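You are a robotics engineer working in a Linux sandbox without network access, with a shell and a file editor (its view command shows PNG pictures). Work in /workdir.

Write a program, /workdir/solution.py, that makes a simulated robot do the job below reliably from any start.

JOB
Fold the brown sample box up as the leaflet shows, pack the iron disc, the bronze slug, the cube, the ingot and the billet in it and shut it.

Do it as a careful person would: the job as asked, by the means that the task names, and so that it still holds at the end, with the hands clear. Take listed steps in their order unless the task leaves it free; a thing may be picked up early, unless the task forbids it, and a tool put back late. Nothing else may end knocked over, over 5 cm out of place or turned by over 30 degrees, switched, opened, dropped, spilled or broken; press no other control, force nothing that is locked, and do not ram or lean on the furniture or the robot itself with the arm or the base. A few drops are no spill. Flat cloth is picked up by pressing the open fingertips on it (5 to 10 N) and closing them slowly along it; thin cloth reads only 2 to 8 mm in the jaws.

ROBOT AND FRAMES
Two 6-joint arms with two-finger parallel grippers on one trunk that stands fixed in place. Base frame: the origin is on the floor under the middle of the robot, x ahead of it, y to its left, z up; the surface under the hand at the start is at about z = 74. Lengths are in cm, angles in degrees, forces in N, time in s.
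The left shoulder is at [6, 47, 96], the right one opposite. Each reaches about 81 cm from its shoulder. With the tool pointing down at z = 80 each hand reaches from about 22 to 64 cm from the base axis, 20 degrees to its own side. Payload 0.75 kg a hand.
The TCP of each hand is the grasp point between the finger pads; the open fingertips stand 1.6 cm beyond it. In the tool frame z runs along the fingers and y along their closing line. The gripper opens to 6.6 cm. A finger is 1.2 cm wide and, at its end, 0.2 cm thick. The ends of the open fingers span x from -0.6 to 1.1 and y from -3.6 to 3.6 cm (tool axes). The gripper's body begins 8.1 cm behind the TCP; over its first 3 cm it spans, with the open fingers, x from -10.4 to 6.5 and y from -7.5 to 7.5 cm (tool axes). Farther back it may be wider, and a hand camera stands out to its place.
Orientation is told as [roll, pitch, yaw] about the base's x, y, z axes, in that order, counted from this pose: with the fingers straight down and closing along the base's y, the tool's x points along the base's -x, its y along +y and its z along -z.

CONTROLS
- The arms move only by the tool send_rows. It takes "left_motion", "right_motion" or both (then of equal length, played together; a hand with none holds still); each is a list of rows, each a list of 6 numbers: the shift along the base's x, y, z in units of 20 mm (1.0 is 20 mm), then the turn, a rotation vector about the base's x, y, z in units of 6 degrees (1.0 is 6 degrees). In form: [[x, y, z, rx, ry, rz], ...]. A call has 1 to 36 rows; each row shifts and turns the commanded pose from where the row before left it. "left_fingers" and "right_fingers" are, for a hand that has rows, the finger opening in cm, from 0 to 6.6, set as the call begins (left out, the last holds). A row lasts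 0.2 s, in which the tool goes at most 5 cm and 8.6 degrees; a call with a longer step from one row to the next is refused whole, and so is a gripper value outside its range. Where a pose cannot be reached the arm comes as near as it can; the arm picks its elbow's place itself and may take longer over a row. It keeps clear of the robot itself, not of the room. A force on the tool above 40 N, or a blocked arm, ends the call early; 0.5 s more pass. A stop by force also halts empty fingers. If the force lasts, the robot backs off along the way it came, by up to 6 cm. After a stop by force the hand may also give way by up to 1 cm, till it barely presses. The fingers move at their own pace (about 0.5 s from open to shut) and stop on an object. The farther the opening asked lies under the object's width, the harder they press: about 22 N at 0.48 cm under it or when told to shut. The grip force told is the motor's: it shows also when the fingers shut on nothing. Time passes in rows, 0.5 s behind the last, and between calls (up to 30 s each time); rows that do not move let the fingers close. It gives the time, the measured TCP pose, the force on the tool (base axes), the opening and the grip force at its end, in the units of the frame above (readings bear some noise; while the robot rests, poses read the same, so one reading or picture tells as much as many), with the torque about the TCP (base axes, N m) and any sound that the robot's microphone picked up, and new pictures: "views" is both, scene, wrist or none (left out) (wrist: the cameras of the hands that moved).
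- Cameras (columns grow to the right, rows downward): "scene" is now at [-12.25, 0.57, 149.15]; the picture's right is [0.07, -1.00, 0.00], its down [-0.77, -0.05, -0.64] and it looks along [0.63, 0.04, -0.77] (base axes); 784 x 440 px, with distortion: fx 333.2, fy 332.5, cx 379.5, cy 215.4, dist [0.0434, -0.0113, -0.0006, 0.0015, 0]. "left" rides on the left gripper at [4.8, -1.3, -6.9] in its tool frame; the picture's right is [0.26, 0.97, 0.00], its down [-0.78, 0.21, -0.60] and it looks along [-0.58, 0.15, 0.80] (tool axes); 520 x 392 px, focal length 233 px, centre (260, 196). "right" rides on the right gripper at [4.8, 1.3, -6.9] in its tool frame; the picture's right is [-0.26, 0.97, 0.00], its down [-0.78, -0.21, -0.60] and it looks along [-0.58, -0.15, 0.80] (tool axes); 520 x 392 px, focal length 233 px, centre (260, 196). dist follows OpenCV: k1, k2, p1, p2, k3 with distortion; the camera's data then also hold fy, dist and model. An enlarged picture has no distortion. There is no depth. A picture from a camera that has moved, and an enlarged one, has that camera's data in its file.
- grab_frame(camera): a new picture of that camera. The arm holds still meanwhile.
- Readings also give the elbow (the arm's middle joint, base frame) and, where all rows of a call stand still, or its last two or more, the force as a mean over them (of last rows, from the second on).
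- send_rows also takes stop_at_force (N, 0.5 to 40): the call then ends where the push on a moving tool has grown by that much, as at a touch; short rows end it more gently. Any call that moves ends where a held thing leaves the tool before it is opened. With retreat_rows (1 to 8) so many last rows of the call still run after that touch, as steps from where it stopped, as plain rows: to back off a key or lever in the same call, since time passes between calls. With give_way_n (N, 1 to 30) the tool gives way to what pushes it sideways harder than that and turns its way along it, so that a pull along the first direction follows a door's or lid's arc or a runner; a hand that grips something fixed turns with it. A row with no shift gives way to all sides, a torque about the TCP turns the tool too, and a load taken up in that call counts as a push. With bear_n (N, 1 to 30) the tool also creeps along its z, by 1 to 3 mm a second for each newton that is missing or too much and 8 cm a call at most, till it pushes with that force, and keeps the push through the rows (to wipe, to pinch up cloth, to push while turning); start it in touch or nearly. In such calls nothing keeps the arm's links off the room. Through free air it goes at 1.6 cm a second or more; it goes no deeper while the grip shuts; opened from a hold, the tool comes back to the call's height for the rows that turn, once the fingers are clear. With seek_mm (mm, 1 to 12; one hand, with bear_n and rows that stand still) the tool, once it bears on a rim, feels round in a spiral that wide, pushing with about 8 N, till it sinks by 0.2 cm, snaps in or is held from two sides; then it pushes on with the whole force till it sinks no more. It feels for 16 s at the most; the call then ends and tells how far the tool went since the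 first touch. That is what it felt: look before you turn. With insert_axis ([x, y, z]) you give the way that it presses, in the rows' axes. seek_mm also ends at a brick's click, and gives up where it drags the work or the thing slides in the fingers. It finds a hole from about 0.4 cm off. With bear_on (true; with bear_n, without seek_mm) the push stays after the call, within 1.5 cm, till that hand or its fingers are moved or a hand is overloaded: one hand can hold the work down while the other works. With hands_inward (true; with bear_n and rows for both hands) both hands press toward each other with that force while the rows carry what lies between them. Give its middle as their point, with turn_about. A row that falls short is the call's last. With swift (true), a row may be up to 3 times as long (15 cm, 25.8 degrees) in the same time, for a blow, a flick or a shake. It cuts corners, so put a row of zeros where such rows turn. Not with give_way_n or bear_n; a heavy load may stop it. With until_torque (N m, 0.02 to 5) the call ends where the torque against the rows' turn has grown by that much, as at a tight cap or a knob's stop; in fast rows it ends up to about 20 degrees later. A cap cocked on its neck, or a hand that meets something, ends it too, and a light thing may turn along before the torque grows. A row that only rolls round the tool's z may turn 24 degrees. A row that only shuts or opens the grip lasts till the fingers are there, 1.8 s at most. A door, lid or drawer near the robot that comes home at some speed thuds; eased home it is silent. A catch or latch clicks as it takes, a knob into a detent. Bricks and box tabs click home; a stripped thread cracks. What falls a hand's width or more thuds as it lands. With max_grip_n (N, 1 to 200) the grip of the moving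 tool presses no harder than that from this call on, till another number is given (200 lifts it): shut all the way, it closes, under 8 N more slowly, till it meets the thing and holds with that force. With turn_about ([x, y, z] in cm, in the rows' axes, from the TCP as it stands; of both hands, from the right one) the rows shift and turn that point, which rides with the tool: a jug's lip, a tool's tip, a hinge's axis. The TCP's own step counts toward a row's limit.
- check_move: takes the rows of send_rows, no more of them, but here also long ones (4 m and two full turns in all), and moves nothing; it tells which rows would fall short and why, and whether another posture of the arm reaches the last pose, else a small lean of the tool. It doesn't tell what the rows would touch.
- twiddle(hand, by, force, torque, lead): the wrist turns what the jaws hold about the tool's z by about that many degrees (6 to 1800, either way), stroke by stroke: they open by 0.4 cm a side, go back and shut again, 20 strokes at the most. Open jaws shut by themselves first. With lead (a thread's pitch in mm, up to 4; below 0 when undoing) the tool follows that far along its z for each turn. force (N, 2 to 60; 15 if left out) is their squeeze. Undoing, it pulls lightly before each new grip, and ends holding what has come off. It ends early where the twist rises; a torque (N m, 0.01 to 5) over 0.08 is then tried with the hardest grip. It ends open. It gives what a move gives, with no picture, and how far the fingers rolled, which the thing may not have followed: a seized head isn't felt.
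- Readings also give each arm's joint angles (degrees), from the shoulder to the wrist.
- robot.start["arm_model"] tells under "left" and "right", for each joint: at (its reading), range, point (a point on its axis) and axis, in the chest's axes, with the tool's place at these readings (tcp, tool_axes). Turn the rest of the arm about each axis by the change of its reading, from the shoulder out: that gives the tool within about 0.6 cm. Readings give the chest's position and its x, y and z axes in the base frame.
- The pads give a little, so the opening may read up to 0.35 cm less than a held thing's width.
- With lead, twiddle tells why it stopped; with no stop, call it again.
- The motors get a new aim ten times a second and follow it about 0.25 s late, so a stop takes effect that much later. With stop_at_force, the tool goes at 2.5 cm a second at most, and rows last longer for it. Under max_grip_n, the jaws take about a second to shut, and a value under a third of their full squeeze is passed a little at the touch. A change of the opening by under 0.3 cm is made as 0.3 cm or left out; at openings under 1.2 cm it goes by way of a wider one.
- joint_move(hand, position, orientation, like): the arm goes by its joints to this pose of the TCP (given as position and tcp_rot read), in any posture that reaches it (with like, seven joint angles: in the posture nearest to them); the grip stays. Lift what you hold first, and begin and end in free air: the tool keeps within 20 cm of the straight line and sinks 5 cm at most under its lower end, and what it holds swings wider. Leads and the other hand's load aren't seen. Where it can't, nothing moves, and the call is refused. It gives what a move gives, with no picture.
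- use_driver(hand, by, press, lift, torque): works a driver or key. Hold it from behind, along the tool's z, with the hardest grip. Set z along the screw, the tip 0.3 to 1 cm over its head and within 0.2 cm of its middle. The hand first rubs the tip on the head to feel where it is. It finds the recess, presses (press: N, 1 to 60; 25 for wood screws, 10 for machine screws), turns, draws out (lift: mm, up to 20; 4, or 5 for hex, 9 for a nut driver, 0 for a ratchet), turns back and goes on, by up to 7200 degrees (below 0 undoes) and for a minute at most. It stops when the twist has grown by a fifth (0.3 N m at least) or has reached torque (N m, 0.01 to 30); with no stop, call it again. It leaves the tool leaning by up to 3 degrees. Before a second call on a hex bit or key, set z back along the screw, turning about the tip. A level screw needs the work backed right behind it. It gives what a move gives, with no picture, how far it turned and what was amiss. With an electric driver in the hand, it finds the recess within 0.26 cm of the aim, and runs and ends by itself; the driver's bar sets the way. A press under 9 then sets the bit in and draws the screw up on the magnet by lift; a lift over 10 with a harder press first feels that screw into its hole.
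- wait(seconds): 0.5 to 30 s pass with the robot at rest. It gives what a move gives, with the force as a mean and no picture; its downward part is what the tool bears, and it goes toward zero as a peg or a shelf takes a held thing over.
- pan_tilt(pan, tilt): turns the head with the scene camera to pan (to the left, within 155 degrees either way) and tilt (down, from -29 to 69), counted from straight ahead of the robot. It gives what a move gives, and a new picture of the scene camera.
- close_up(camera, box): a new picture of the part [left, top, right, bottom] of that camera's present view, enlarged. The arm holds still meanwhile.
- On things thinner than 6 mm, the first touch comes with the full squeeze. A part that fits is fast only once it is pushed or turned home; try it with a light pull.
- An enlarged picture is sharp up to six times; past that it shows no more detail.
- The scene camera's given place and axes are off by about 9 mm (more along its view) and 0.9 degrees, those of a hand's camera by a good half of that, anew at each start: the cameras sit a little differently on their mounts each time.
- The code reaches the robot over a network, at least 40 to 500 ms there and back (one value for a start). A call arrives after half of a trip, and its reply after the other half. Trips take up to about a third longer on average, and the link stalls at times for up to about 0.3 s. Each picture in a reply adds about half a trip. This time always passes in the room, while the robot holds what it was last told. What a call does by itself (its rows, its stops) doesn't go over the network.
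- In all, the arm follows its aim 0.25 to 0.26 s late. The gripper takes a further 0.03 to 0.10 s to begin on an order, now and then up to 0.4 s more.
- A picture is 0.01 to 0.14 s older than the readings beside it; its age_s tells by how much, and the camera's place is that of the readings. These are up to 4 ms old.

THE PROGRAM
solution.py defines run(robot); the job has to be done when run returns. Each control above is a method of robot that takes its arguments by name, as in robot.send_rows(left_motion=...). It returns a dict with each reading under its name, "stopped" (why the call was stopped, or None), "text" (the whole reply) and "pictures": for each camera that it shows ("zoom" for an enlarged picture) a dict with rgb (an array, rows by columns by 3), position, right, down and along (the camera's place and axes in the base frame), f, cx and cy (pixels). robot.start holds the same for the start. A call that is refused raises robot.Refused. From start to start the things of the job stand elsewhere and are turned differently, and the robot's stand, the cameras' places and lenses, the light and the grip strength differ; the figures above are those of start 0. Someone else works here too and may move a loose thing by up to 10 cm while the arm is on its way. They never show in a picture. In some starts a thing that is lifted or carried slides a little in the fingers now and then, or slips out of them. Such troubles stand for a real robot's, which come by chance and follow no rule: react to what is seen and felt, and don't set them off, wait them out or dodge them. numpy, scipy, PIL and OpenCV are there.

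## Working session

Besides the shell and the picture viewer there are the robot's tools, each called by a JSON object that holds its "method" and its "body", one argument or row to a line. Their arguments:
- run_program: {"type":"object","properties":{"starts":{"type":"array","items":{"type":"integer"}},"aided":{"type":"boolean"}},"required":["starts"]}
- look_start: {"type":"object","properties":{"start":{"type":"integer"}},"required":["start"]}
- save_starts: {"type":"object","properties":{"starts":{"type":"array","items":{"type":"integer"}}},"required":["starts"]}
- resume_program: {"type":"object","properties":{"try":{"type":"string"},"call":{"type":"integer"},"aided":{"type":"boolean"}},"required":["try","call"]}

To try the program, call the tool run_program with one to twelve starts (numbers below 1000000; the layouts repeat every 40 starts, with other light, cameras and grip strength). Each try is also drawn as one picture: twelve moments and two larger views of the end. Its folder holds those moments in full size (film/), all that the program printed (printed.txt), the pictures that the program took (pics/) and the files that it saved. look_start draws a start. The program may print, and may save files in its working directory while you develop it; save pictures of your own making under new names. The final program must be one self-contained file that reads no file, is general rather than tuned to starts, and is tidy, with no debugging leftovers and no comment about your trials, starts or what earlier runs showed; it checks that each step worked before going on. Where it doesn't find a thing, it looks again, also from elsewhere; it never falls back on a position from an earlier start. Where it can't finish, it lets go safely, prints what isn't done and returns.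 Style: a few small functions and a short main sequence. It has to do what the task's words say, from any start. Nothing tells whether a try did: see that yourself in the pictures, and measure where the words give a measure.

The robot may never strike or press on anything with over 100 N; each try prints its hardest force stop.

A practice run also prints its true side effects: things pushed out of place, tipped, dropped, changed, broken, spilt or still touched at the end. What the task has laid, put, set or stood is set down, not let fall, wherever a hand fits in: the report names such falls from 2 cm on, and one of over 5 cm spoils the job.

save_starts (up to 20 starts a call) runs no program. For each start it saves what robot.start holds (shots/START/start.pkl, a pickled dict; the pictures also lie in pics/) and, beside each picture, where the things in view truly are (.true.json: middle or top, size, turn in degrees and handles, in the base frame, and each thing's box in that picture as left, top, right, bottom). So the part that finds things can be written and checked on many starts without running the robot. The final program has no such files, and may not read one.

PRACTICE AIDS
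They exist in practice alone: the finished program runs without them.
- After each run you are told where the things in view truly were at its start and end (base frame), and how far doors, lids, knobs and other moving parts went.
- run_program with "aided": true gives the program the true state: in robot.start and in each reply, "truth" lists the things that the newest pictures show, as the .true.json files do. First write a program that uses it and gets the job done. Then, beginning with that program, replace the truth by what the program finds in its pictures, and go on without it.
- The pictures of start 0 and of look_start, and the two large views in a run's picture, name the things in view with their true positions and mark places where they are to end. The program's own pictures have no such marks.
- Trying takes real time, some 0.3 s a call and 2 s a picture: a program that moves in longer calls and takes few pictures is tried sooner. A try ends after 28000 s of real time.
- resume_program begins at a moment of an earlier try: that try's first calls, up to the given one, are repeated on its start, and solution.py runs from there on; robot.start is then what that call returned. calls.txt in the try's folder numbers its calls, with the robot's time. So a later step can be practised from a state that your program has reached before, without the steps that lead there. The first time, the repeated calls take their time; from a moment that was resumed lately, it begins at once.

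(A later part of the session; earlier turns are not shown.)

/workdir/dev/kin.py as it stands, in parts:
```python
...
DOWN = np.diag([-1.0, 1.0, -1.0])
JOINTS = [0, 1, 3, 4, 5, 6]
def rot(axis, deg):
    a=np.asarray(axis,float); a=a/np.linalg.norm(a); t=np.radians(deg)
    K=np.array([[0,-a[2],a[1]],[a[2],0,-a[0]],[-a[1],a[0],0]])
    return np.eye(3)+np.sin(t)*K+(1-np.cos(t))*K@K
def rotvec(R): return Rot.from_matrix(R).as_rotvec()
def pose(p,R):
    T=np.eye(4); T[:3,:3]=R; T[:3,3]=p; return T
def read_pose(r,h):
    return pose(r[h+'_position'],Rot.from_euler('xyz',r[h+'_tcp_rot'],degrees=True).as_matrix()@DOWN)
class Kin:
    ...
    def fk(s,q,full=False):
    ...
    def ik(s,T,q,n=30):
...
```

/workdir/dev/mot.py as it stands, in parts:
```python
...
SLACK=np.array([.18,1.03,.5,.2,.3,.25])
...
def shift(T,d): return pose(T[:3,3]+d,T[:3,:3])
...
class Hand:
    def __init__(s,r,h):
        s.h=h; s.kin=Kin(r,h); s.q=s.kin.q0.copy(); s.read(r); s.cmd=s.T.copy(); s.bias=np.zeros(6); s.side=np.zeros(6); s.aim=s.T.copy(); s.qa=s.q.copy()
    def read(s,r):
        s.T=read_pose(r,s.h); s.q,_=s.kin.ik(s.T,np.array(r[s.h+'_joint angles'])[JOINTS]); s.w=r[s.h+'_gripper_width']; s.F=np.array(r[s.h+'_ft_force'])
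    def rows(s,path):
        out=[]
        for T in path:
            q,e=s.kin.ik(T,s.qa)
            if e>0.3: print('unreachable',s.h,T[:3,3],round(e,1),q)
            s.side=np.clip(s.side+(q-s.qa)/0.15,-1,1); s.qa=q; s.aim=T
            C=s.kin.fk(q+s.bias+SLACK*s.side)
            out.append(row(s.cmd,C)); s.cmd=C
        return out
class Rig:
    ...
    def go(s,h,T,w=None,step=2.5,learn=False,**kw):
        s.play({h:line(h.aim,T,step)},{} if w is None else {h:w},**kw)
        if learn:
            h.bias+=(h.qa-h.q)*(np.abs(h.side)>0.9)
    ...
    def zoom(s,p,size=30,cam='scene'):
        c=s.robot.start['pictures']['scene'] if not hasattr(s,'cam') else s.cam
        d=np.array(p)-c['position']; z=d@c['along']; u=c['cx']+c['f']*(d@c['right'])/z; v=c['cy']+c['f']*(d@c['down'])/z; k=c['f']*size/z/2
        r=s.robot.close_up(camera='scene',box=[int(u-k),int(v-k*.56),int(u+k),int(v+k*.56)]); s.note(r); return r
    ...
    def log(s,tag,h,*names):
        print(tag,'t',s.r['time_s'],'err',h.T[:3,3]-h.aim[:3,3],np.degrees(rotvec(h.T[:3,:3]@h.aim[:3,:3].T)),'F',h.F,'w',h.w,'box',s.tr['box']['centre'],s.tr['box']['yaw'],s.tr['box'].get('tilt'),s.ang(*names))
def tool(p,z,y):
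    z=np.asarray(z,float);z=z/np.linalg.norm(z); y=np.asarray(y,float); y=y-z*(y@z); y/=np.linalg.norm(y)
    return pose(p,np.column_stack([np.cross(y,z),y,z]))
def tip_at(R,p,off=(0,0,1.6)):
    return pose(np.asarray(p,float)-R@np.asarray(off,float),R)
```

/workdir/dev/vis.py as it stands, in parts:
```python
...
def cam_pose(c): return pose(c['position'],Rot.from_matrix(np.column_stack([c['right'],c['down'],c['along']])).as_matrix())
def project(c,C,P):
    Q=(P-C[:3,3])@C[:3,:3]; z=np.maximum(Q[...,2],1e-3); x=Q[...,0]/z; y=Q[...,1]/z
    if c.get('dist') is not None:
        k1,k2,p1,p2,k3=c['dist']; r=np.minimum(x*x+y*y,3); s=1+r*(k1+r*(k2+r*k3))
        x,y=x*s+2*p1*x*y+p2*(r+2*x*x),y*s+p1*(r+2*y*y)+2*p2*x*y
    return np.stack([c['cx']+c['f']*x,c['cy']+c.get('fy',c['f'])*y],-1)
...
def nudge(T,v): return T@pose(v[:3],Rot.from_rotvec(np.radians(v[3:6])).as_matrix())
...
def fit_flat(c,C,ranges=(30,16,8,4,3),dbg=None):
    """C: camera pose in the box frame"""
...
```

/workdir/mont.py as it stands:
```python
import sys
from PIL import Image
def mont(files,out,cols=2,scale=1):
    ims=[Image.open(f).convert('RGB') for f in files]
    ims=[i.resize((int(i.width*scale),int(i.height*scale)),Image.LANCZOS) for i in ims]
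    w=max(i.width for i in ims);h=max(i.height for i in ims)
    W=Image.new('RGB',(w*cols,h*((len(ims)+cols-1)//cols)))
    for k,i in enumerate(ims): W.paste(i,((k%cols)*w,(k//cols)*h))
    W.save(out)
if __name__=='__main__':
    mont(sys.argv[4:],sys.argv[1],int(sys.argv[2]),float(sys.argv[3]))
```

View /workdir/pics/a.png

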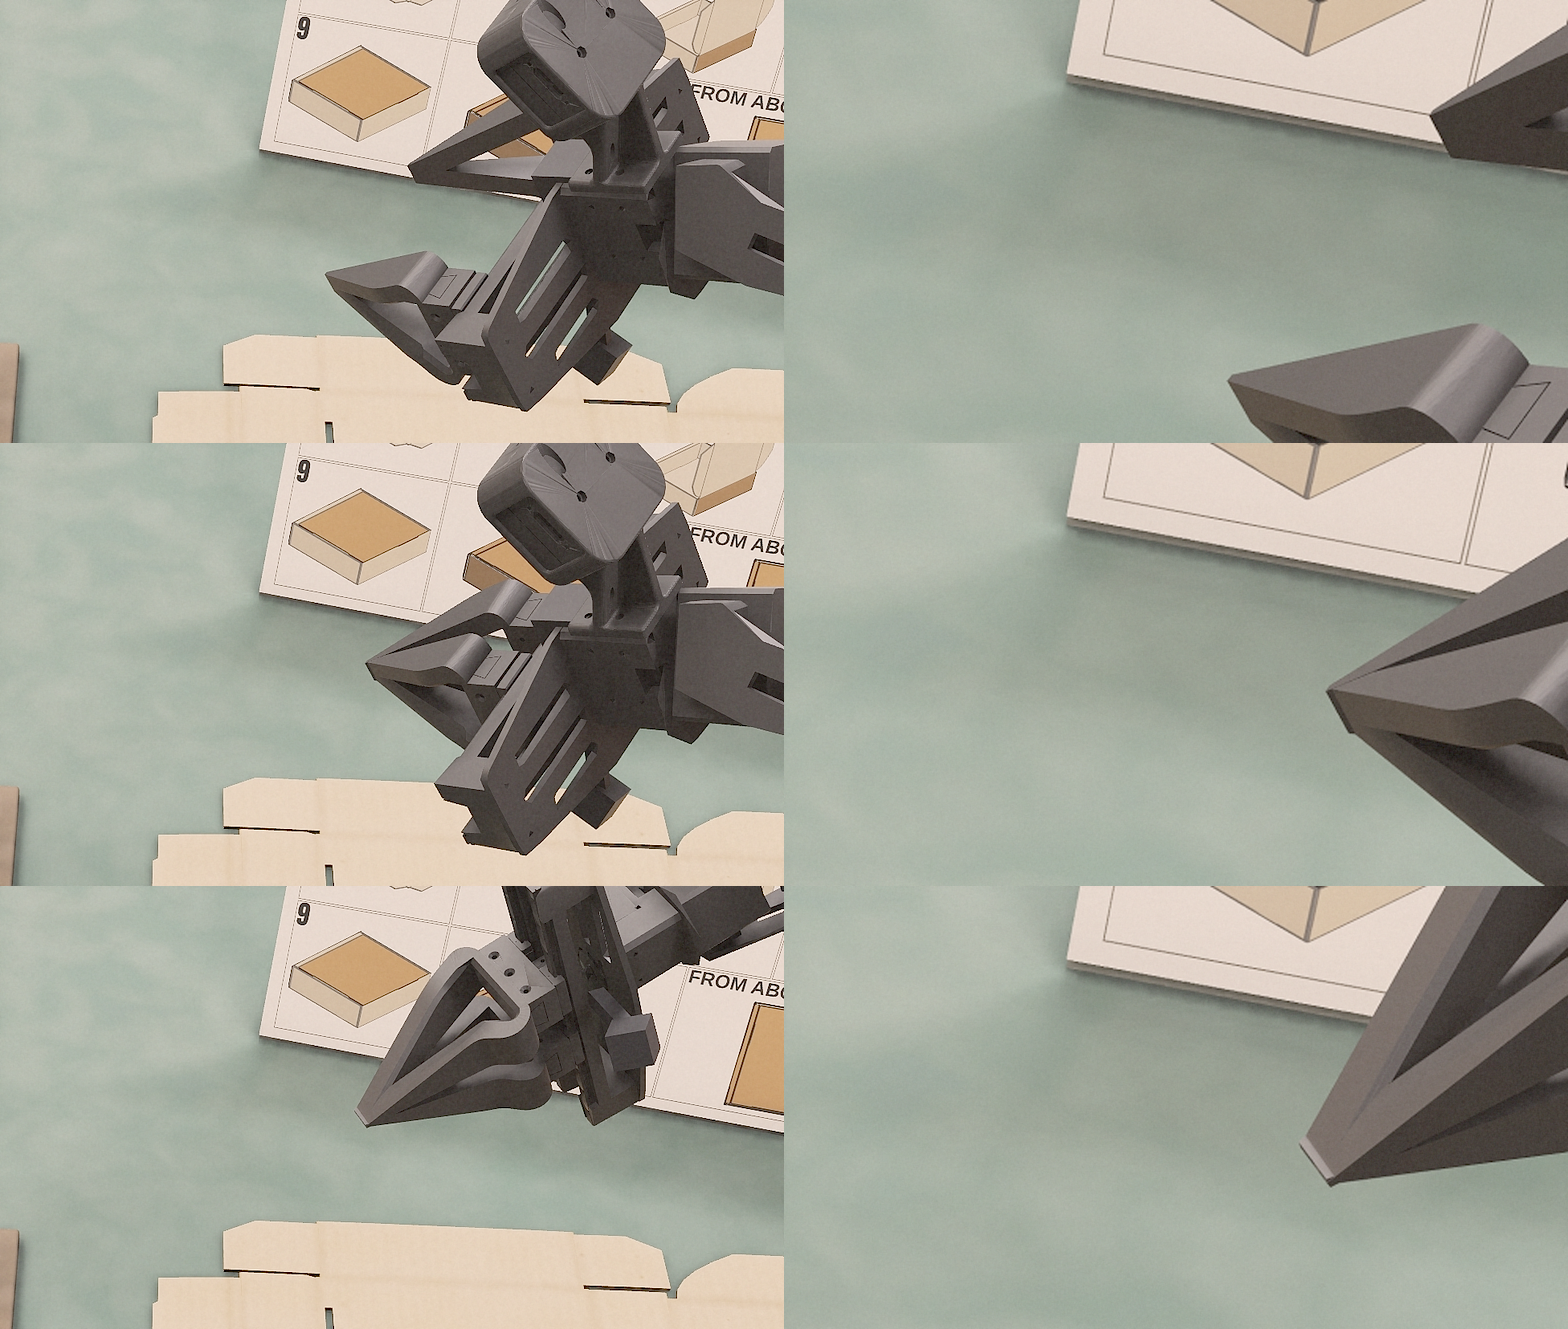

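```bash
cd /workdir && cat > solution.py <<'E'
import sys; sys.path.insert(0,'/workdir/dev')
from mot import *
def run(robot):
    g=Rig(robot); R=g.R; log=[]
    p=np.array([40,-16,84.])
    g.go(g.L,shift(g.L.aim,[0,25,0])); g.go(R,shift(R.aim,[0,-35,0]))
    g.zoom([40,-28,74],size=60); log.append(g.zoom([40,-28,74],size=60))
    log.append(g.zoom(p+[0,-3,4],size=46))
    for tilt,ax in ((0,X),(45,X),(40,Y*1.)):
        for a in (-120,-90,-60,-30,0,30,60,90,120):
            T=pose(p,rot(ax,tilt if ax is X else -tilt)@rot(Z,a)@DOWN)
            if R.kin.ik(T,R.qa,100)[1]>.1: continue
            g.go(R,T); r=dict(g.r); r['pictures']=g.zoom(p+[0,-3,4],size=46)['pictures']; log.append(r)
        g.go(R,pose(p,DOWN))
    pickle.dump(log,open('log.pkl','wb'))
E
```

```text
(no output)
```

{"method": "run_program", "body": {
  "starts": [0],
  "aided": true
}}

```text
start 0: the program ran to its end; ended at 79 s after 58 calls; force stops 0; side effects: none; picture: runs/008_start0/film.png
truly, at the start (base frame, cm): brown sample box middle [40.3, -19.9, 74.1], turned -179.0 degrees; iron disc middle [47.8, 10.4, 75.9], turned -101.0 degrees; brown sample box inside top [40.3, -20.1, 74.3], turned -179.0 degrees; bronze slug middle [43.4, 18.3, 75.9], turned -94.0 degrees; cube middle [39.4, 10.2, 76.0], turned -87.0 degrees; ingot middle [35.0, 18.1, 75.9], turned -80.0 degrees; billet middle [31.0, 10.0, 75.9], turned -73.0 degrees; round robin board middle [39.2, 14.2, 74.5], turned -89.0 degrees; brown sample box inner wall middle [40.1, -4.4, 74.1], turned to 0.0 degrees (shut 90.0, open 0.0); brown sample box right side middle [28.9, -20.1, 74.1], turned to 0.0 degrees (shut 90.0, open 0.0); brown sample box right front ear middle [28.7, -9.4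, 74.1], turned to -0.0 degrees (shut 90.0, open 0.0); brown sample box wall top middle [40.1, -6.9, 74.1], turned to -0.0 degrees (shut 90.0, open 0.0); brown sample box front wall middle [40.1, -9.5, 74.1], turned to -0.0 degrees (shut 90.0, open 0.0); brown sample box right back ear middle [29.0, -30.5, 74.1], turned to 0.0 degrees (shut 90.0, open 0.0); brown sample box back wall middle [40.4, -30.4, 74.1], turned to -0.0 degrees (shut 90.0, open 0.0); brown sample box left side middle [51.7, -19.8, 74.1], turned to 0.0 degrees (shut 90.0, open 0.0)
truly, at the end (base frame, cm): brown sample box middle [40.3, -19.9, 74.1], turned -179.0 degrees; iron disc middle [47.8, 10.4, 75.9], turned -101.0 degrees; brown sample box inside top [40.3, -20.1, 74.3], turned -179.0 degrees; bronze slug middle [43.4, 18.3, 75.9], turned -94.0 degrees; cube middle [39.4, 10.2, 76.0], turned -87.0 degrees; ingot middle [35.0, 18.1, 75.9], turned -80.0 degrees; billet middle [31.0, 10.0, 75.9], turned -73.0 degrees; brown sample box front wall middle [40.1, -9.5, 74.1], turned to -0.0 degrees (shut 90.0, open 0.0); brown sample box wall top middle [40.1, -6.9, 74.1], turned to -0.0 degrees (shut 90.0, open 0.0); brown sample box right side middle [28.9, -20.1, 74.1], turned to 0.0 degrees (shut 90.0, open 0.0); brown sample box left side middle [51.7, -19.8, 74.1], turned to 0.0 degrees (shut 90.0, open 0.0); brown sample box inner wall middle [40.1, -4.4, 74.1], turned to 0.0 degrees (shut 90.0, open 0.0); brown sample box right front ear middle [28.7, -9.4, 74.1], turned to -0.0 degrees (shut 90.0, open 0.0); brown sample box back wall middle [40.4, -30.4, 74.1], turned to -0.0 degrees (shut 90.0, open 0.0); brown sample box left front ear middle [51.5, -9.1, 74.1], turned to -0.0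 degrees (shut 90.0, open 0.0); brown sample box right back ear middle [29.0, -30.5, 74.1], turned to 0.0 degrees (shut 90.0, open 0.0)
truly, parts that move: brown sample box inner wall turns from 90 (shut) to 0 (open) degrees: 0 at the start, 0 to 0 on the way, 0 at the end; brown sample box right side turns from 90 (shut) to 0 (open) degrees: 0 at the start, 0 to 0 on the way, 0 at the end; brown sample box right front ear turns from 90 (shut) to 0 (open) degrees: -0 at the start, -0 to -0 on the way, -0 at the end; brown sample box wall top turns from 90 (shut) to 0 (open) degrees: -0 at the start, -0 to -0 on the way, -0 at the end; brown sample box front wall turns from 90 (shut) to 0 (open) degrees: -0 at the start, -0 to -0 on the way, -0 at the end; brown sample box right back ear turns from 90 (shut) to 0 (open) degrees: 0 at the start, 0 to 0 on the way, 0 at the end; brown sample box back wall turns from 90 (shut) to 0 (open) degrees: -0 at the start, -0 to -0 on the way, -0 at the end; brown sample box left side turns from 90 (shut) to 0 (open) degrees: 0 at the start, 0 to 0 on the way, 0 at the end
```

```bash
cd /workdir && cat > dev/carve.py <<'E'
import sys,pickle; sys.path.insert(0,'dev')
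from vis import *
from scipy.optimize import least_squares
np.set_printoptions(precision=2,suppress=True,linewidth=170)
D=pickle.load(open('dev/cal.pkl','rb')); L,st,B=D[0]; K=Kin(st,'right')
for l in L: l['q']=K.ik(l['T'],l['q'])[0]
def res(x):
    o=[]
    for l in L:
        Tm=nudge(np.eye(4),x[12:18])@K.fk(l['q']+x[:6]); Tt=l['C']@np.linalg.inv(nudge(l['M'],x[6:12]))
        o.append(np.r_[Tt[:3,3]-Tm[:3,3],np.degrees(rotvec(Tt[:3,:3]@Tm[:3,:3].T))*.3])
    return np.r_[np.ravel(o),x*np.r_[[.02]*12,[10]*6]]
x=least_squares(res,np.zeros(18)).x; print(x)
log=pickle.load(open('runs/008_start0/log.pkl','rb'))
c=log[0]['pictures']['zoom']; f=fit_flat(c,np.linalg.inv(B)@cam_pose(c)); C=B@f[0]; print(f[2:4],C[:3,3]-c['position'],np.sqrt(np.diag(f[1]))*.3)
bg=cv2.GaussianBlur(log[1]['pictures']['zoom']['rgb'].astype('f'),(0,0),.7)
xs,ys,zs=np.arange(-12,8,.1),np.arange(-9,9,.1),np.arange(-17,3,.1)
G=np.stack(np.meshgrid(xs,ys,zs,indexing='ij'),-1).reshape(-1,3).astype('f'); miss=np.zeros(len(G),np.uint8); idx=np.arange(len(G))
for r in log[2:]:
    c=r['pictures']['zoom']; im=cv2.GaussianBlur(c['rgb'].astype('f'),(0,0),.7)
    m=(im[...,1]<0.72*bg[...,1])|((im[...,0]/(im[...,1]+1)>1.0)&(im[...,0]<125)&(bg[...,0]/(bg[...,1]+1)<.95))|(bg[...,1]<60)
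    m=cv2.morphologyEx(m.astype(np.uint8),cv2.MORPH_CLOSE,np.ones((3,3)))
    q=K.ik(read_pose(r,'right'),np.array(r['right_joint angles'])[JOINTS])[0]; T=K.fk(q+x[:6])
    uv=np.round(project(c,(np.linalg.inv(T)@C).astype('f'),G[idx])).astype(int); ins=(uv[:,0]>=0)&(uv[:,0]<784)&(uv[:,1]>=0)&(uv[:,1]<443)
    miss[idx[ins]]+=m[uv[ins,1],uv[ins,0]]==0; idx=idx[miss[idx]<3]
V=(miss<3).reshape(len(xs),len(ys),len(zs)); np.save('dev/carve.npy',V)
for z in (2,1.8,1.6,1.4,1.2,1,.5,0,-1,-2,-3,-4,-5,-6,-7,-8,-9,-10,-12,-14):
    S=V[:,:,np.argmin(abs(zs-z))]; o=[]
    for h in (ys<0,ys>0):
        i,j=np.nonzero(S*h[None,:])
        if len(i): o.append((xs[i].min().round(1),xs[i].max().round(1),ys[j].min().round(1),ys[j].max().round(1)))
    print(z,np.array(o).ravel())
a=np.hstack([V.any(1).T,V.any(0).T,np.pad(V[:,:,110:].any(2),((0,0),(0,0)))]).astype(np.uint8)*255
cv2.imwrite('pics/a.png',cv2.resize(a,None,fx=2.5,fy=2.5,interpolation=0))
E
python3 dev/carve.py
```

```text
[-1.57 -0.21  0.09  3.92  0.42 -1.82 -0.38  0.07  0.2   0.05  0.82 -0.64  0.01 -0.01 -0.    0.01  0.01  0.  ]
(np.int64(453), np.float64(0.14158699255543175)) [ 0.34 -0.98  0.03] [0.03 0.02 0.02 0.01 0.02 0.01]
2 []
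1.8 []
1.6 []
1.4 [ 0.1  0.6 -3.6 -3.4  0.1  0.7  3.1  3.4]
1.2 [-0.1  0.8 -3.8 -3.4 -0.   0.8  3.   3.5]
1 [-0.2  0.8 -3.9 -3.3 -0.1  1.   3.   3.7]
0.5 [-0.4  1.  -4.2 -3.3 -0.3  1.1  3.   4. ]
0 [-0.7  1.2 -4.5 -3.3 -0.6  1.3  3.   4.2]
-1 [-1.1  1.4 -5.2 -3.3 -1.1  1.5  3.1  4.7]
-2 [-1.6  1.7 -5.8 -3.3 -1.7  1.6  3.2  5.1]
-3 [-2.1  2.2 -5.9 -3.2 -2.   2.3  3.3  5.5]
-4 [-2.2  2.4 -6.2 -3.4 -2.1  2.5  3.4  6. ]
-5 [-2.5  2.5 -6.7 -3.5 -2.3  2.7  3.2  6.2]
-6 [-2.6  2.7 -6.9 -0.  -2.6  2.7  0.1  6.6]
-7 [-3.1  2.4 -7.4 -0.  -3.5  2.7  0.1  7. ]
-8 [-3.9  2.8 -7.5 -0.  -3.7  6.1  0.1  7.2]
-9 [-4.1  3.2 -7.4 -0.  -3.9  5.7  0.1  7.2]
-10 [-10.9   3.1  -7.1  -0.  -10.8   2.7   0.1   7. ]
-12 [-10.9   2.2  -2.7  -0.  -10.6   2.2   0.1   2.7]
-14 [-3.3  1.9 -2.8 -0.  -3.2  1.9  0.1  3.6]
```

View /workdir/pics/a.png

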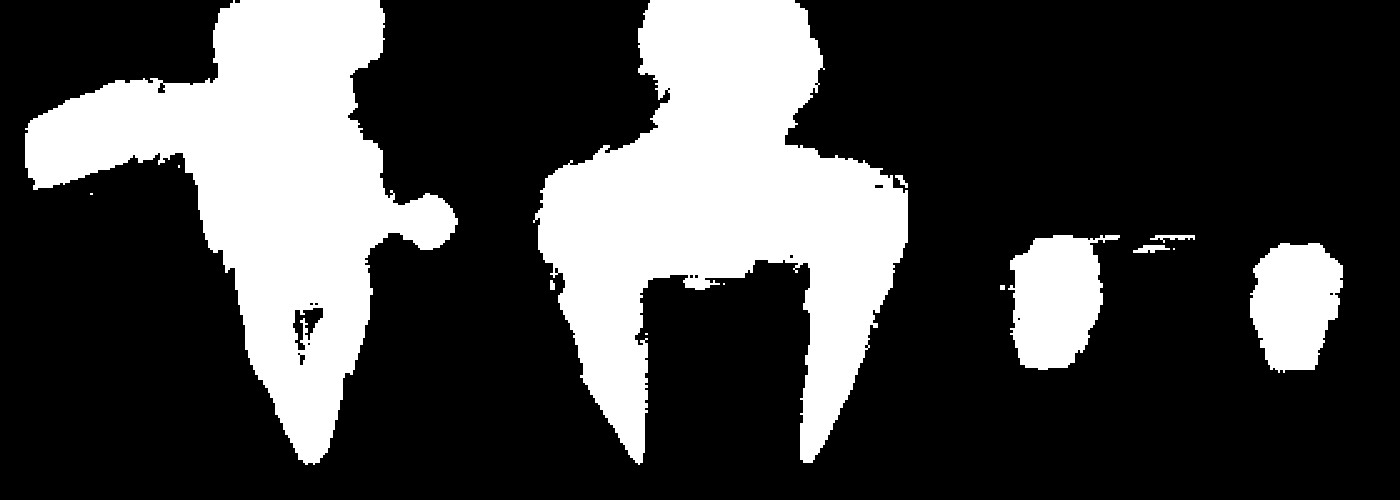

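```bash
cd /workdir
python3 - <<'E'
import re
s=open('/workdir/dev/mot.py').read()
s=s.replace("s.h=h; s.kin=Kin(r,h);","s.h=h; s.offs=np.zeros(6); s.kin=Kin(r,h);")
s=s.replace("s.w=r[s.h+'_gripper_width'];","s.q=s.q+s.offs; s.T=s.kin.fk(s.q); s.w=r[s.h+'_gripper_width'];")
s=s.replace("C=s.kin.fk(q+s.bias+SLACK*s.side)","C=s.kin.fk(q-s.offs+s.bias+SLACK*s.side)")
s=s.replace("def tip_at(R,p,off=(0,0,1.6)):\n    return pose(np.asarray(p,float)-R@np.asarray(off,float),R)","def tip_at(R,p,y=0):\n    return pose(np.asarray(p,float)-R@np.array([.35,y,1.55]),R)")
open('/workdir/dev/mot.py','w').write(s)
E
cat > solution.py <<'E'
import sys; sys.path.insert(0,'/workdir/dev')
from mot import *
def run(robot):
    g=Rig(robot); R=g.R; B=pose([40.27,-19.92,74],rot(Z,-179.3)); R.offs=np.array([-1.57,-0.21,0.09,3.92,0.42,-1.82])
    W=lambda *p:(B@np.r_[p,1])[:3]
    Rt=tool([0,0,0],-Z,B[:3,0])[:3,:3]
    def at(a,w,z,x=-8.3): return tip_at(rot(B[:3,1],a)@Rt,W(x,0,z),w/2)
    T=at(-3,6.2,4)
    g.go(R,shift(T,8*Z),learn=True); g.go(R,T,w=6.2,learn=True); g.log('above',R)
    g.go(R,shift(T,-2.5*Z),learn=True,step=.7); g.log('above',R)
    g.go(R,at(-3,6.2,-.2),step=.5,views='wrist'); g.log('down',R,'left side')
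    for a,w in ((-3,5.3),(0,5.0),(3,5.0),(6,4.7),(10,4.7),(18,4.4),(26,4.1),(26,3.0),(26,2.0),(26,1.0)):
        g.go(R,at(a,w,-.2),w=w,step=.5,views='wrist');  g.log(f'roll {a} {w}',R,'left side')
    g.go(R,R.aim,w=4); g.go(R,shift(R.aim,8*Z)); g.zoom(W(-10,0,2)); g.log('off',R,'left side')
E
```

```text
(no output)
```

{"method": "run_program", "body": {
  "starts": [0],
  "aided": true
}}

```text
start 0: the program ran to its end; ended at 24 s after 17 calls; force stops 0; side effects: none; picture: runs/009_start0/film.png
truly, at the start (base frame, cm): brown sample box middle [40.3, -19.9, 74.1], turned -179.0 degrees; iron disc middle [47.8, 10.4, 75.9], turned -101.0 degrees; brown sample box inside top [40.3, -20.1, 74.3], turned -179.0 degrees; bronze slug middle [43.4, 18.3, 75.9], turned -94.0 degrees; cube middle [39.4, 10.2, 76.0], turned -87.0 degrees; ingot middle [35.0, 18.1, 75.9], turned -80.0 degrees; billet middle [31.0, 10.0, 75.9], turned -73.0 degrees; round robin board middle [39.2, 14.2, 74.5], turned -89.0 degrees; brown sample box inner wall middle [40.1, -4.4, 74.1], turned to 0.0 degrees (shut 90.0, open 0.0); brown sample box right side middle [28.9, -20.1, 74.1], turned to 0.0 degrees (shut 90.0, open 0.0); brown sample box right front ear middle [28.7, -9.4, 74.1], turned to -0.0 degrees (shut 90.0, open 0.0); brown sample box wall top middle [40.1, -6.9, 74.1], turned to -0.0 degrees (shut 90.0, open 0.0); brown sample box front wall middle [40.1, -9.5, 74.1], turned to -0.0 degrees (shut 90.0, open 0.0); brown sample box right back ear middle [29.0, -30.5, 74.1], turned to 0.0 degrees (shut 90.0, open 0.0); brown sample box back wall middle [40.4, -30.4, 74.1], turned to -0.0 degrees (shut 90.0, open 0.0); brown sample box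 left side middle [51.7, -19.8, 74.1], turned to 0.0 degrees (shut 90.0, open 0.0)
truly, at the end (base frame, cm): brown sample box middle [39.0, -19.7, 74.2], turned -177.0 degrees; iron disc middle [47.8, 10.4, 75.9], turned -101.0 degrees; brown sample box inside top [39.0, -19.9, 74.3], turned -177.0 degrees; bronze slug middle [43.4, 18.3, 75.9], turned -94.0 degrees; cube middle [39.4, 10.2, 76.0], turned -87.0 degrees; ingot middle [35.0, 18.1, 75.9], turned -80.0 degrees; billet middle [31.0, 10.0, 75.9], turned -73.0 degrees; brown sample box left side middle [50.4, -19.1, 74.2], turned to 0.0 degrees (shut 90.0, open 0.0); brown sample box left front ear middle [49.9, -8.5, 74.2], turned to 0.0 degrees (shut 90.0, open 0.0); brown sample box left back ear middle [50.9, -29.5, 74.2], turned to 0.0 degrees (shut 90.0, open 0.0); brown sample box front wall middle [38.5, -9.3, 74.2], turned to 0.0 degrees (shut 90.0, open 0.0); brown sample box back wall middle [39.5, -30.1, 74.2], turned to -0.0 degrees (shut 90.0, open 0.0); brown sample box wall top middle [38.4, -6.7, 74.2], turned to -0.0 degrees (shut 90.0, open 0.0); brown sample box inner wall middle [38.3, -4.1, 74.2], turned to -0.0 degrees (shut 90.0, open 0.0); brown sample box right side middle [27.6, -20.2, 74.2], turned to 0.0 degrees (shut 90.0, open 0.0); brown sample box left lid wing middle [50.4, -39.8, 74.2], turned to 0.0 degrees (shut 90.0, open 0.0)
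truly, parts that move: brown sample box inner wall turns from 90 (shut) to 0 (open) degrees: 0 at the start, 0 to 0 on the way, -0 at the end; brown sample box right side turns from 90 (shut) to 0 (open) degrees: 0 at the start, 0 to 0 on the way, 0 at the end; brown sample box right front ear turns from 90 (shut) to 0 (open) degrees: -0 at the start, -0 to -0 on the way, -0 at the end; brown sample box wall top turns from 90 (shut) to 0 (open) degrees: -0 at the start, -0 to -0 on the way, -0 at the end; brown sample box front wall turns from 90 (shut) to 0 (open) degrees: -0 at the start, -0 to -0 on the way, 0 at the end; brown sample box right back ear turns from 90 (shut) to 0 (open) degrees: 0 at the start, 0 to 0 on the way, 0 at the end; brown sample box back wall turns from 90 (shut) to 0 (open) degrees: -0 at the start, -0 to -0 on the way, -0 at the end; brown sample box left side turns from 90 (shut) to 0 (open) degrees: 0 at the start, 0 to 0 on the way, 0 at the end
above t 5.3 err [-0.18  0.14  0.09] [ 0.94  0.5  -0.36] F [1.1 0.6 2.3] w 6.19 box [40.3, -19.9, 74.1] -179.0 0 {}
above t 6.8 err [-0.02  0.09 -0.19] [ 0.27 -0.15  0.27] F [1.6 1.5 1.7] w 6.19 box [40.3, -19.9, 74.1] -179.0 0 {}
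down t 8.3 err [-0.17 -0.05  0.69] [-0.24  0.56  0.04] F [-12.8  -7.8  13.6] w 6.0 box [40.3, -19.9, 74.1] -179.0 0 {'left side': 0.0}
roll -3 5.3 t 9.4 err [ 0.47 -0.    0.66] [ 0.22 -0.56 -0.01] F [6.6 1.2 3.5] w 5.28 box [40.3, -19.9, 74.1] -179.0 0 {'left side': 0.0}
roll 0 5.0 t 10.6 err [0.38 0.3  0.65] [ 0.35 -0.26  0.07] F [7.4 3.2 2.9] w 4.98 box [40.3, -19.7, 74.1] -179.0 0 {'left side': 0.0}
roll 3 5.0 t 11.7 err [0.38 0.28 0.65] [ 0.38 -0.28  0.24] F [8.5 3.7 2.3] w 4.98 box [40.3, -19.7, 74.1] -179.0 0 {'left side': 0.0}
roll 6 4.7 t 12.9 err [0.35 0.33 0.67] [ 0.2 -0.4  0.5] F [7.4 3.2 1.6] w 4.64 box [40.3, -19.7, 74.1] -179.0 0 {'left side': 0.0}
roll 10 4.7 t 14.0 err [0.29 0.32 0.67] [ 0.37 -0.13  0.63] F [6.5 3.4 2.5] w 4.64 box [40.3, -19.7, 74.1] -179.0 0 {'left side': 0.0}
roll 18 4.4 t 15.8 err [0.22 0.41 0.67] [ 0.97 -0.13  0.72] F [5.2 2.7 1.3] w 4.29 box [40.3, -19.7, 74.1] -179.0 0 {'left side': 0.0}
roll 26 4.1 t 17.3 err [0.08 0.6  0.71] [0.88 0.12 1.22] F [5.6 3.2 0.9] w 3.91 box [40.2, -19.6, 74.1] -179.0 0 {'left side': 0.0}
roll 26 3.0 t 18.5 err [0.07 0.77 0.73] [1.23 0.1  1.37] F [5.6 3.5 0.7] w 2.96 box [40.2, -19.6, 74.1] -179.0 0 {'left side': 0.0}
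roll 26 2.0 t 19.6 err [0.12 0.72 0.72] [ 1.38 -0.12  1.11] F [ 5.9  4.3 -0.2] w 1.94 box [40.1, -19.6, 74.1] -179.0 0 {'left side': 0.0}
roll 26 1.0 t 21.1 err [0.06 0.78 0.72] [1.34 0.06 1.28] F [ 6.4  3.8 -0.8] w 0.99 box [40.1, -19.6, 74.1] -179.0 0 {'left side': 0.0}
off t 23.7 err [-0.18  0.69  0.12] [0.64 0.53 1.55] F [-1.8 -1.4 -2.6] w 3.95 box [39.0, -19.7, 74.2] -177.0 0 {'left side': 0.0}
```

```bash
cd /workdir && P=runs/009_start0/pics; python3 mont.py pics/a.png 3 1 $(ls $P/*_right.png | sed -n 2,7p)
```

```text
(no output)
```

View /workdir/pics/a.png

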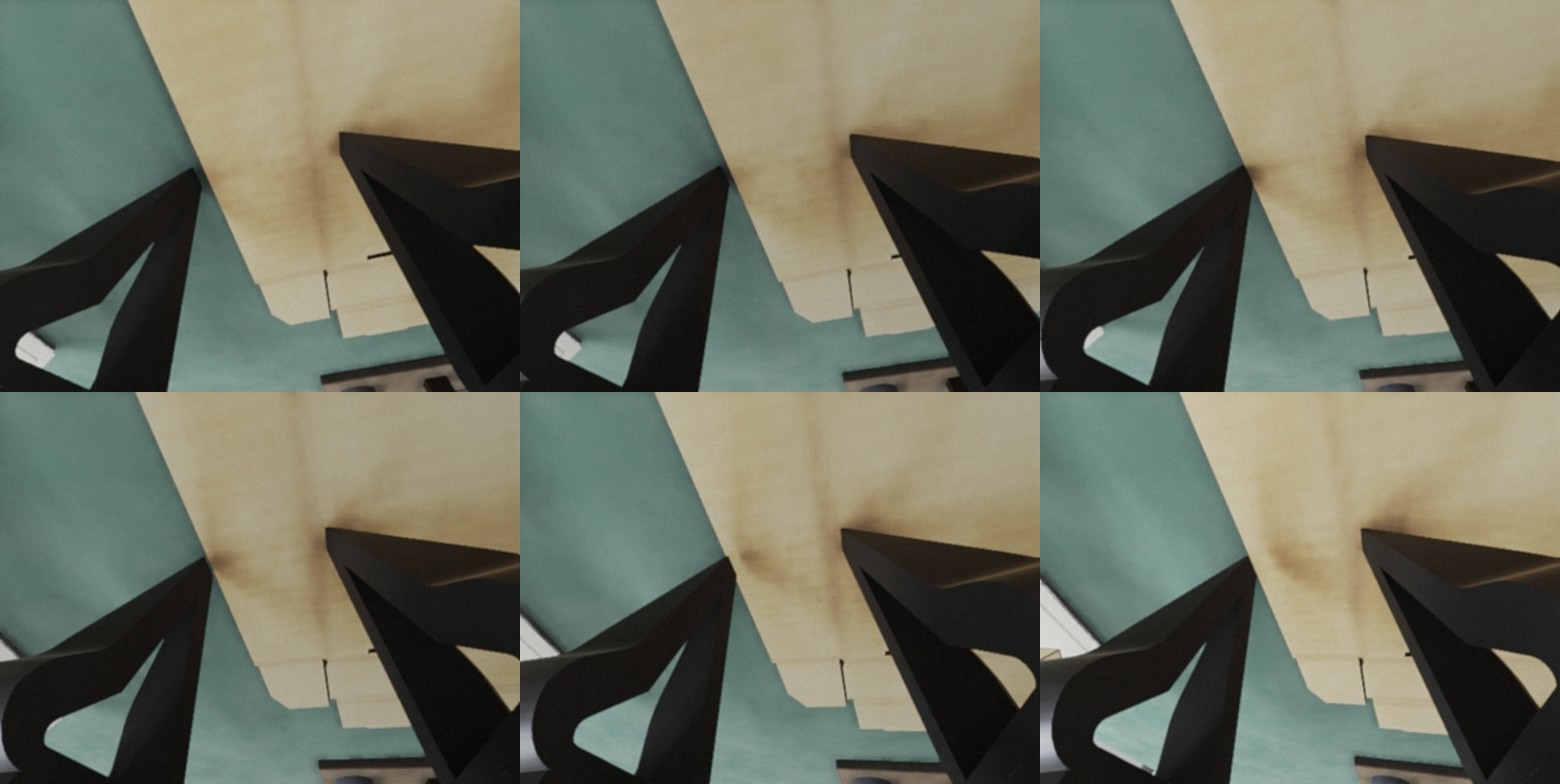

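```bash
cd /workdir && python3 - <<'E'
s=open('solution.py').read()
s=s.replace("((-3,5.3),(0,5.0),(3,5.0),(6,4.7),(10,4.7),(18,4.4),(26,4.1),(26,3.0),(26,2.0),(26,1.0))","((-3,5.3),(-3,4.9),(-3,4.5),(0,4.5),(3,4.2),(6,4.2),(10,3.9),(16,3.6),(22,3.0),(22,2.0),(22,1.0))").replace('-.2)','0)').replace("g.log(f'roll","g.zoom(W(-10,0,2)); g.log(f'roll")
open('solution.py','w').write(s)
E
```

```text
(no output)
```

{"method": "run_program", "body": {
  "starts": [0],
  "aided": true
}}

```text
start 0: the program ran to its end; ended at 27 s after 29 calls; force stops 0; side effects: none; picture: runs/010_start0/film.png
truly, at the start (base frame, cm): brown sample box middle [40.3, -19.9, 74.1], turned -179.0 degrees; iron disc middle [47.8, 10.4, 75.9], turned -101.0 degrees; brown sample box inside top [40.3, -20.1, 74.3], turned -179.0 degrees; bronze slug middle [43.4, 18.3, 75.9], turned -94.0 degrees; cube middle [39.4, 10.2, 76.0], turned -87.0 degrees; ingot middle [35.0, 18.1, 75.9], turned -80.0 degrees; billet middle [31.0, 10.0, 75.9], turned -73.0 degrees; round robin board middle [39.2, 14.2, 74.5], turned -89.0 degrees; brown sample box inner wall middle [40.1, -4.4, 74.1], turned to 0.0 degrees (shut 90.0, open 0.0); brown sample box right side middle [28.9, -20.1, 74.1], turned to 0.0 degrees (shut 90.0, open 0.0); brown sample box right front ear middle [28.7, -9.4, 74.1], turned to -0.0 degrees (shut 90.0, open 0.0); brown sample box wall top middle [40.1, -6.9, 74.1], turned to -0.0 degrees (shut 90.0, open 0.0); brown sample box front wall middle [40.1, -9.5, 74.1], turned to -0.0 degrees (shut 90.0, open 0.0); brown sample box right back ear middle [29.0, -30.5, 74.1], turned to 0.0 degrees (shut 90.0, open 0.0); brown sample box back wall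 middle [40.4, -30.4, 74.1], turned to -0.0 degrees (shut 90.0, open 0.0); brown sample box left side middle [51.7, -19.8, 74.1], turned to 0.0 degrees (shut 90.0, open 0.0)
truly, at the end (base frame, cm): brown sample box middle [38.4, -20.0, 74.2], turned -176.0 degrees; iron disc middle [47.8, 10.4, 75.9], turned -101.0 degrees; brown sample box inside top [38.4, -20.2, 74.3], turned -176.0 degrees; bronze slug middle [43.4, 18.3, 75.9], turned -94.0 degrees; cube middle [39.4, 10.2, 76.0], turned -87.0 degrees; ingot middle [35.0, 18.1, 75.9], turned -80.0 degrees; billet middle [31.0, 10.0, 75.9], turned -73.0 degrees; brown sample box left side middle [49.8, -19.3, 74.2], turned to 0.2 degrees (shut 90.0, open 0.0); brown sample box left front ear middle [49.1, -8.6, 74.2], turned to 0.0 degrees (shut 90.0, open 0.0); brown sample box left back ear middle [50.5, -29.6, 74.2], turned to 0.0 degrees (shut 90.0, open 0.0); brown sample box front wall middle [37.8, -9.6, 74.2], turned to 0.0 degrees (shut 90.0, open 0.0); brown sample box back wall middle [39.1, -30.4, 74.2], turned to 0.0 degrees (shut 90.0, open 0.0); brown sample box wall top middle [37.6, -7.0, 74.2], turned to -0.0 degrees (shut 90.0, open 0.0); brown sample box inner wall middle [37.5, -4.5, 74.2], turned to -0.0 degrees (shut 90.0, open 0.0); brown sample box left lid wing middle [50.1, -39.9, 74.2], turned to 0.0 degrees (shut 90.0, open 0.0); brown sample box right side middle [27.0, -20.7, 74.1], turned to -0.0 degrees (shut 90.0, open 0.0)
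truly, parts that move: brown sample box inner wall turns from 90 (shut) to 0 (open) degrees: 0 at the start, 0 to 0 on the way, -0 at the end; brown sample box right side turns from 90 (shut) to 0 (open) degrees: 0 at the start, 0 to 0 on the way, -0 at the end; brown sample box right front ear turns from 90 (shut) to 0 (open) degrees: -0 at the start, -0 to -0 on the way, -0 at the end; brown sample box wall top turns from 90 (shut) to 0 (open) degrees: -0 at the start, -0 to -0 on the way, -0 at the end; brown sample box front wall turns from 90 (shut) to 0 (open) degrees: -0 at the start, -0 to -0 on the way, 0 at the end; brown sample box right back ear turns from 90 (shut) to 0 (open) degrees: 0 at the start, 0 to 0 on the way, 0 at the end; brown sample box back wall turns from 90 (shut) to 0 (open) degrees: -0 at the start, -0 to -0 on the way, 0 at the end; brown sample box left side turns from 90 (shut) to 0 (open) degrees: 0 at the start, 0 to 0.2 on the way, 0.2 at the end
above t 5.3 err [-0.18  0.19  0.08] [ 0.95  0.5  -0.25] F [1.1 0.7 2.3] w 6.19 box [40.3, -19.9, 74.1] -179.0 0 {}
above t 6.8 err [-0.03  0.05 -0.13] [ 0.17  0.06 -0.02] F [0.9 1.  1.7] w 6.19 box [40.3, -19.9, 74.1] -179.0 0 {}
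down t 8.1 err [0.02 0.05 0.47] [ 0.14 -0.04 -0.28] F [-3.6 -2.1  8.6] w 6.12 box [40.3, -19.9, 74.1] -179.0 0 {'left side': 0.0}
roll -3 5.3 t 9.0 err [0.34 0.14 0.47] [ 0.22 -0.56  0.19] F [8.  3.4 1.7] w 5.28 box [40.4, -19.9, 74.1] -179.0 0 {'left side': 0.0}
roll -3 4.9 t 10.7 err [0.29 0.25 0.45] [ 0.11 -0.45  0.18] F [8.5 3.9 1.6] w 4.9 box [40.1, -19.9, 74.2] -179.0 0 {'left side': -0.0}
roll -3 4.5 t 11.9 err [0.33 0.27 0.47] [ 0.38 -0.76  0.14] F [6.4 2.  0. ] w 4.56 box [39.8, -19.9, 74.2] -178.0 0 {'left side': 0.2}
roll 0 4.5 t 13.3 err [0.21 0.35 0.46] [ 0.52 -0.47  0.21] F [7.  3.8 1.9] w 4.48 box [39.7, -19.9, 74.1] -178.0 0 {'left side': 0.2}
roll 3 4.2 t 14.7 err [0.25 0.36 0.46] [ 0.46 -0.4   0.59] F [7.4 3.5 1.8] w 4.14 box [39.7, -19.9, 74.1] -178.0 0 {'left side': 0.2}
roll 6 4.2 t 16.1 err [0.21 0.36 0.47] [ 0.68 -0.42  0.65] F [5.9 3.7 0.2] w 4.14 box [39.7, -19.9, 74.1] -178.0 0 {'left side': 0.2}
roll 10 3.9 t 17.5 err [0.23 0.36 0.46] [ 0.84 -0.36  0.76] F [6.3 3.4 1.4] w 3.84 box [39.7, -19.9, 74.1] -178.0 0 {'left side': 0.2}
roll 16 3.6 t 19.3 err [0.07 0.45 0.49] [0.88 0.08 1.19] F [5.2 3.8 0.4] w 3.5 box [39.7, -19.9, 74.1] -178.0 0 {'left side': 0.2}
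roll 22 3.0 t 20.9 err [0.01 0.55 0.53] [0.99 0.18 1.57] F [5.6 3.  0.2] w 2.96 box [39.6, -19.8, 74.2] -178.0 0 {'left side': 0.2}
roll 22 2.0 t 22.3 err [0.01 0.65 0.51] [ 1.03 -0.24  1.51] F [ 5.2  3.6 -1.8] w 1.94 box [39.5, -19.8, 74.1] -178.0 0 {'left side': 0.2}
roll 22 1.0 t 24.0 err [-0.05  0.7   0.52] [1.1  0.05 1.69] F [ 4.3  4.  -1.5] w 1.03 box [39.4, -19.8, 74.2] -178.0 0 {'left side': 0.2}
off t 26.9 err [-0.15  0.58  0.12] [0.77 0.39 1.26] F [-0.8 -1.4 -3.4] w 4.03 box [38.4, -20.0, 74.2] -176.0 0 {'left side': 0.2}
```

```bash
cd /workdir && P=runs/010_start0/pics; python3 mont.py pics/a.png 4 0.75 $(ls $P/*_right.png | sed -n 2,13p)
```

```text
(no output)
```

View /workdir/pics/a.png

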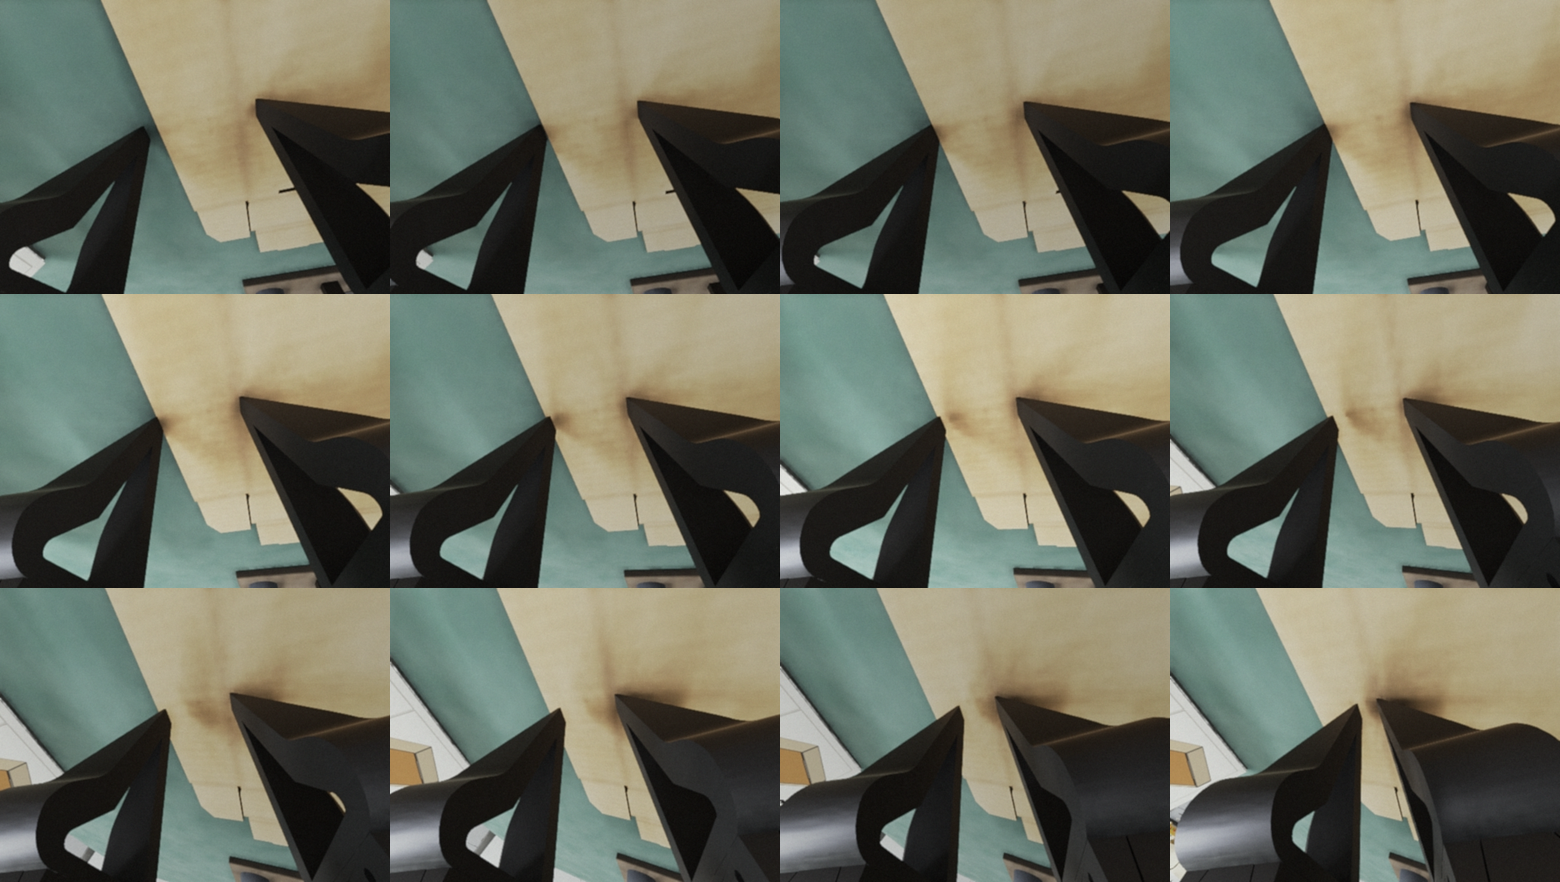

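```bash
cd /workdir && cat > dev/cal0.py <<'E'
from mot import *
from vis import *
from scipy.optimize import least_squares
def calibrate(g,h,B,poses):
    L=[]
    for T in poses:
        g.go(h,T,views='wrist'); c=g.r['pictures'][h.h]; C0=np.linalg.inv(B)@cam_pose(c); best=None
        for d in ([0,0],[3,0],[-3,0],[0,3],[0,-3]):
            f=fit_flat(c,nudge(C0,np.r_[0,0,0,d,0]))
            if f and (best is None or f[2]>best[2]): best=f
        print('view',best[2:4])
        L.append((h.q-h.offs,B@best[0],np.linalg.inv(read_pose(g.r,h.h))@cam_pose(c)))
    def res(x):
        o=[]
        for q,C,M in L:
            Tm=h.kin.fk(q+x[:6]); Tt=C@np.linalg.inv(nudge(M,x[6:12]))
            o.append(np.r_[Tt[:3,3]-Tm[:3,3],np.degrees(rotvec(Tt[:3,:3]@Tm[:3,:3].T))*.3])
        return np.r_[np.ravel(o),x*np.r_[[.04]*6,[.2]*3,[.15]*3]]
    s=least_squares(res,np.zeros(12)); print(h.h,s.x,s.fun[:-12].std())
    h.offs=s.x[:6]; h.mount=nudge(L[0][2],s.x[6:]); h.qa=h.qa+h.offs; h.aim=h.kin.fk(h.qa)
E
cat > solution.py <<'E'
import sys; sys.path.insert(0,'/workdir/dev')
from cal0 import *
def run(robot):
    g=Rig(robot); R=g.R; L=g.L; B=pose([40.27,-19.92,74],rot(Z,-179.3)); R.offs=np.array([-1.57,-0.21,0.09,3.92,0.42,-1.82])
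    W=lambda *p:(B@np.r_[p,1])[:3]
    g.go(R,shift(R.aim,[0,-25,0]))
    calibrate(g,L,B,[pose(p,rot(X,-t)@rot(Z,a)@DOWN) for p,t,a in (([38,-3,92],20,0),([36,-5,88],10,50),([38,-5,88],25,90),([36,-6,86],40,30),([36,-5,86],20,-40),([36,-3,88],5,-90),([40,-3,90],30,-40))])
    # scoop with the left hand's lower finger
    Rl=tool([0,0,0],-Z,-B[:3,1])[:3,:3]; Rl=rot(B[:3,0],45)@Rl; print(Rl)
    g.go(L,tip_at(Rl,W(0,-19.5,6),3.3),learn=True)
    Rr=rot(B[:3,0],-25)@tool([0,0,0],-Z,-B[:3,0])[:3,:3]
    g.go(R,tip_at(Rr,W(0,-5,5)),w=6.6,learn=True); g.go(R,tip_at(Rr,W(0,-5,-.6)),step=.7); g.log('hold',R)
    g.go(L,tip_at(Rl,W(0,-19,1),3.3),learn=True,step=1); g.log('above',L)
    g.go(L,tip_at(Rl,W(0,-19,-.1),3.3),step=.4); g.log('down',L)
    N=('inner wall','wall top','front wall')
    for y,z in ((-18,-.1),(-17.5,-.1),(-17,-.1),(-16.6,0),(-16.6,.3),(-16.5,.6),(-16.3,1),(-16,1.6),(-15,2.6),(-13.5,3.5),(-12,4),(-17,5)):
        g.go(L,tip_at(Rl,W(0,y,z),3.3),step=.3); g.zoom(W(0,-13,2)); g.log(f'{y} {z}',L,*N)
E
```

```text
(no output)
```

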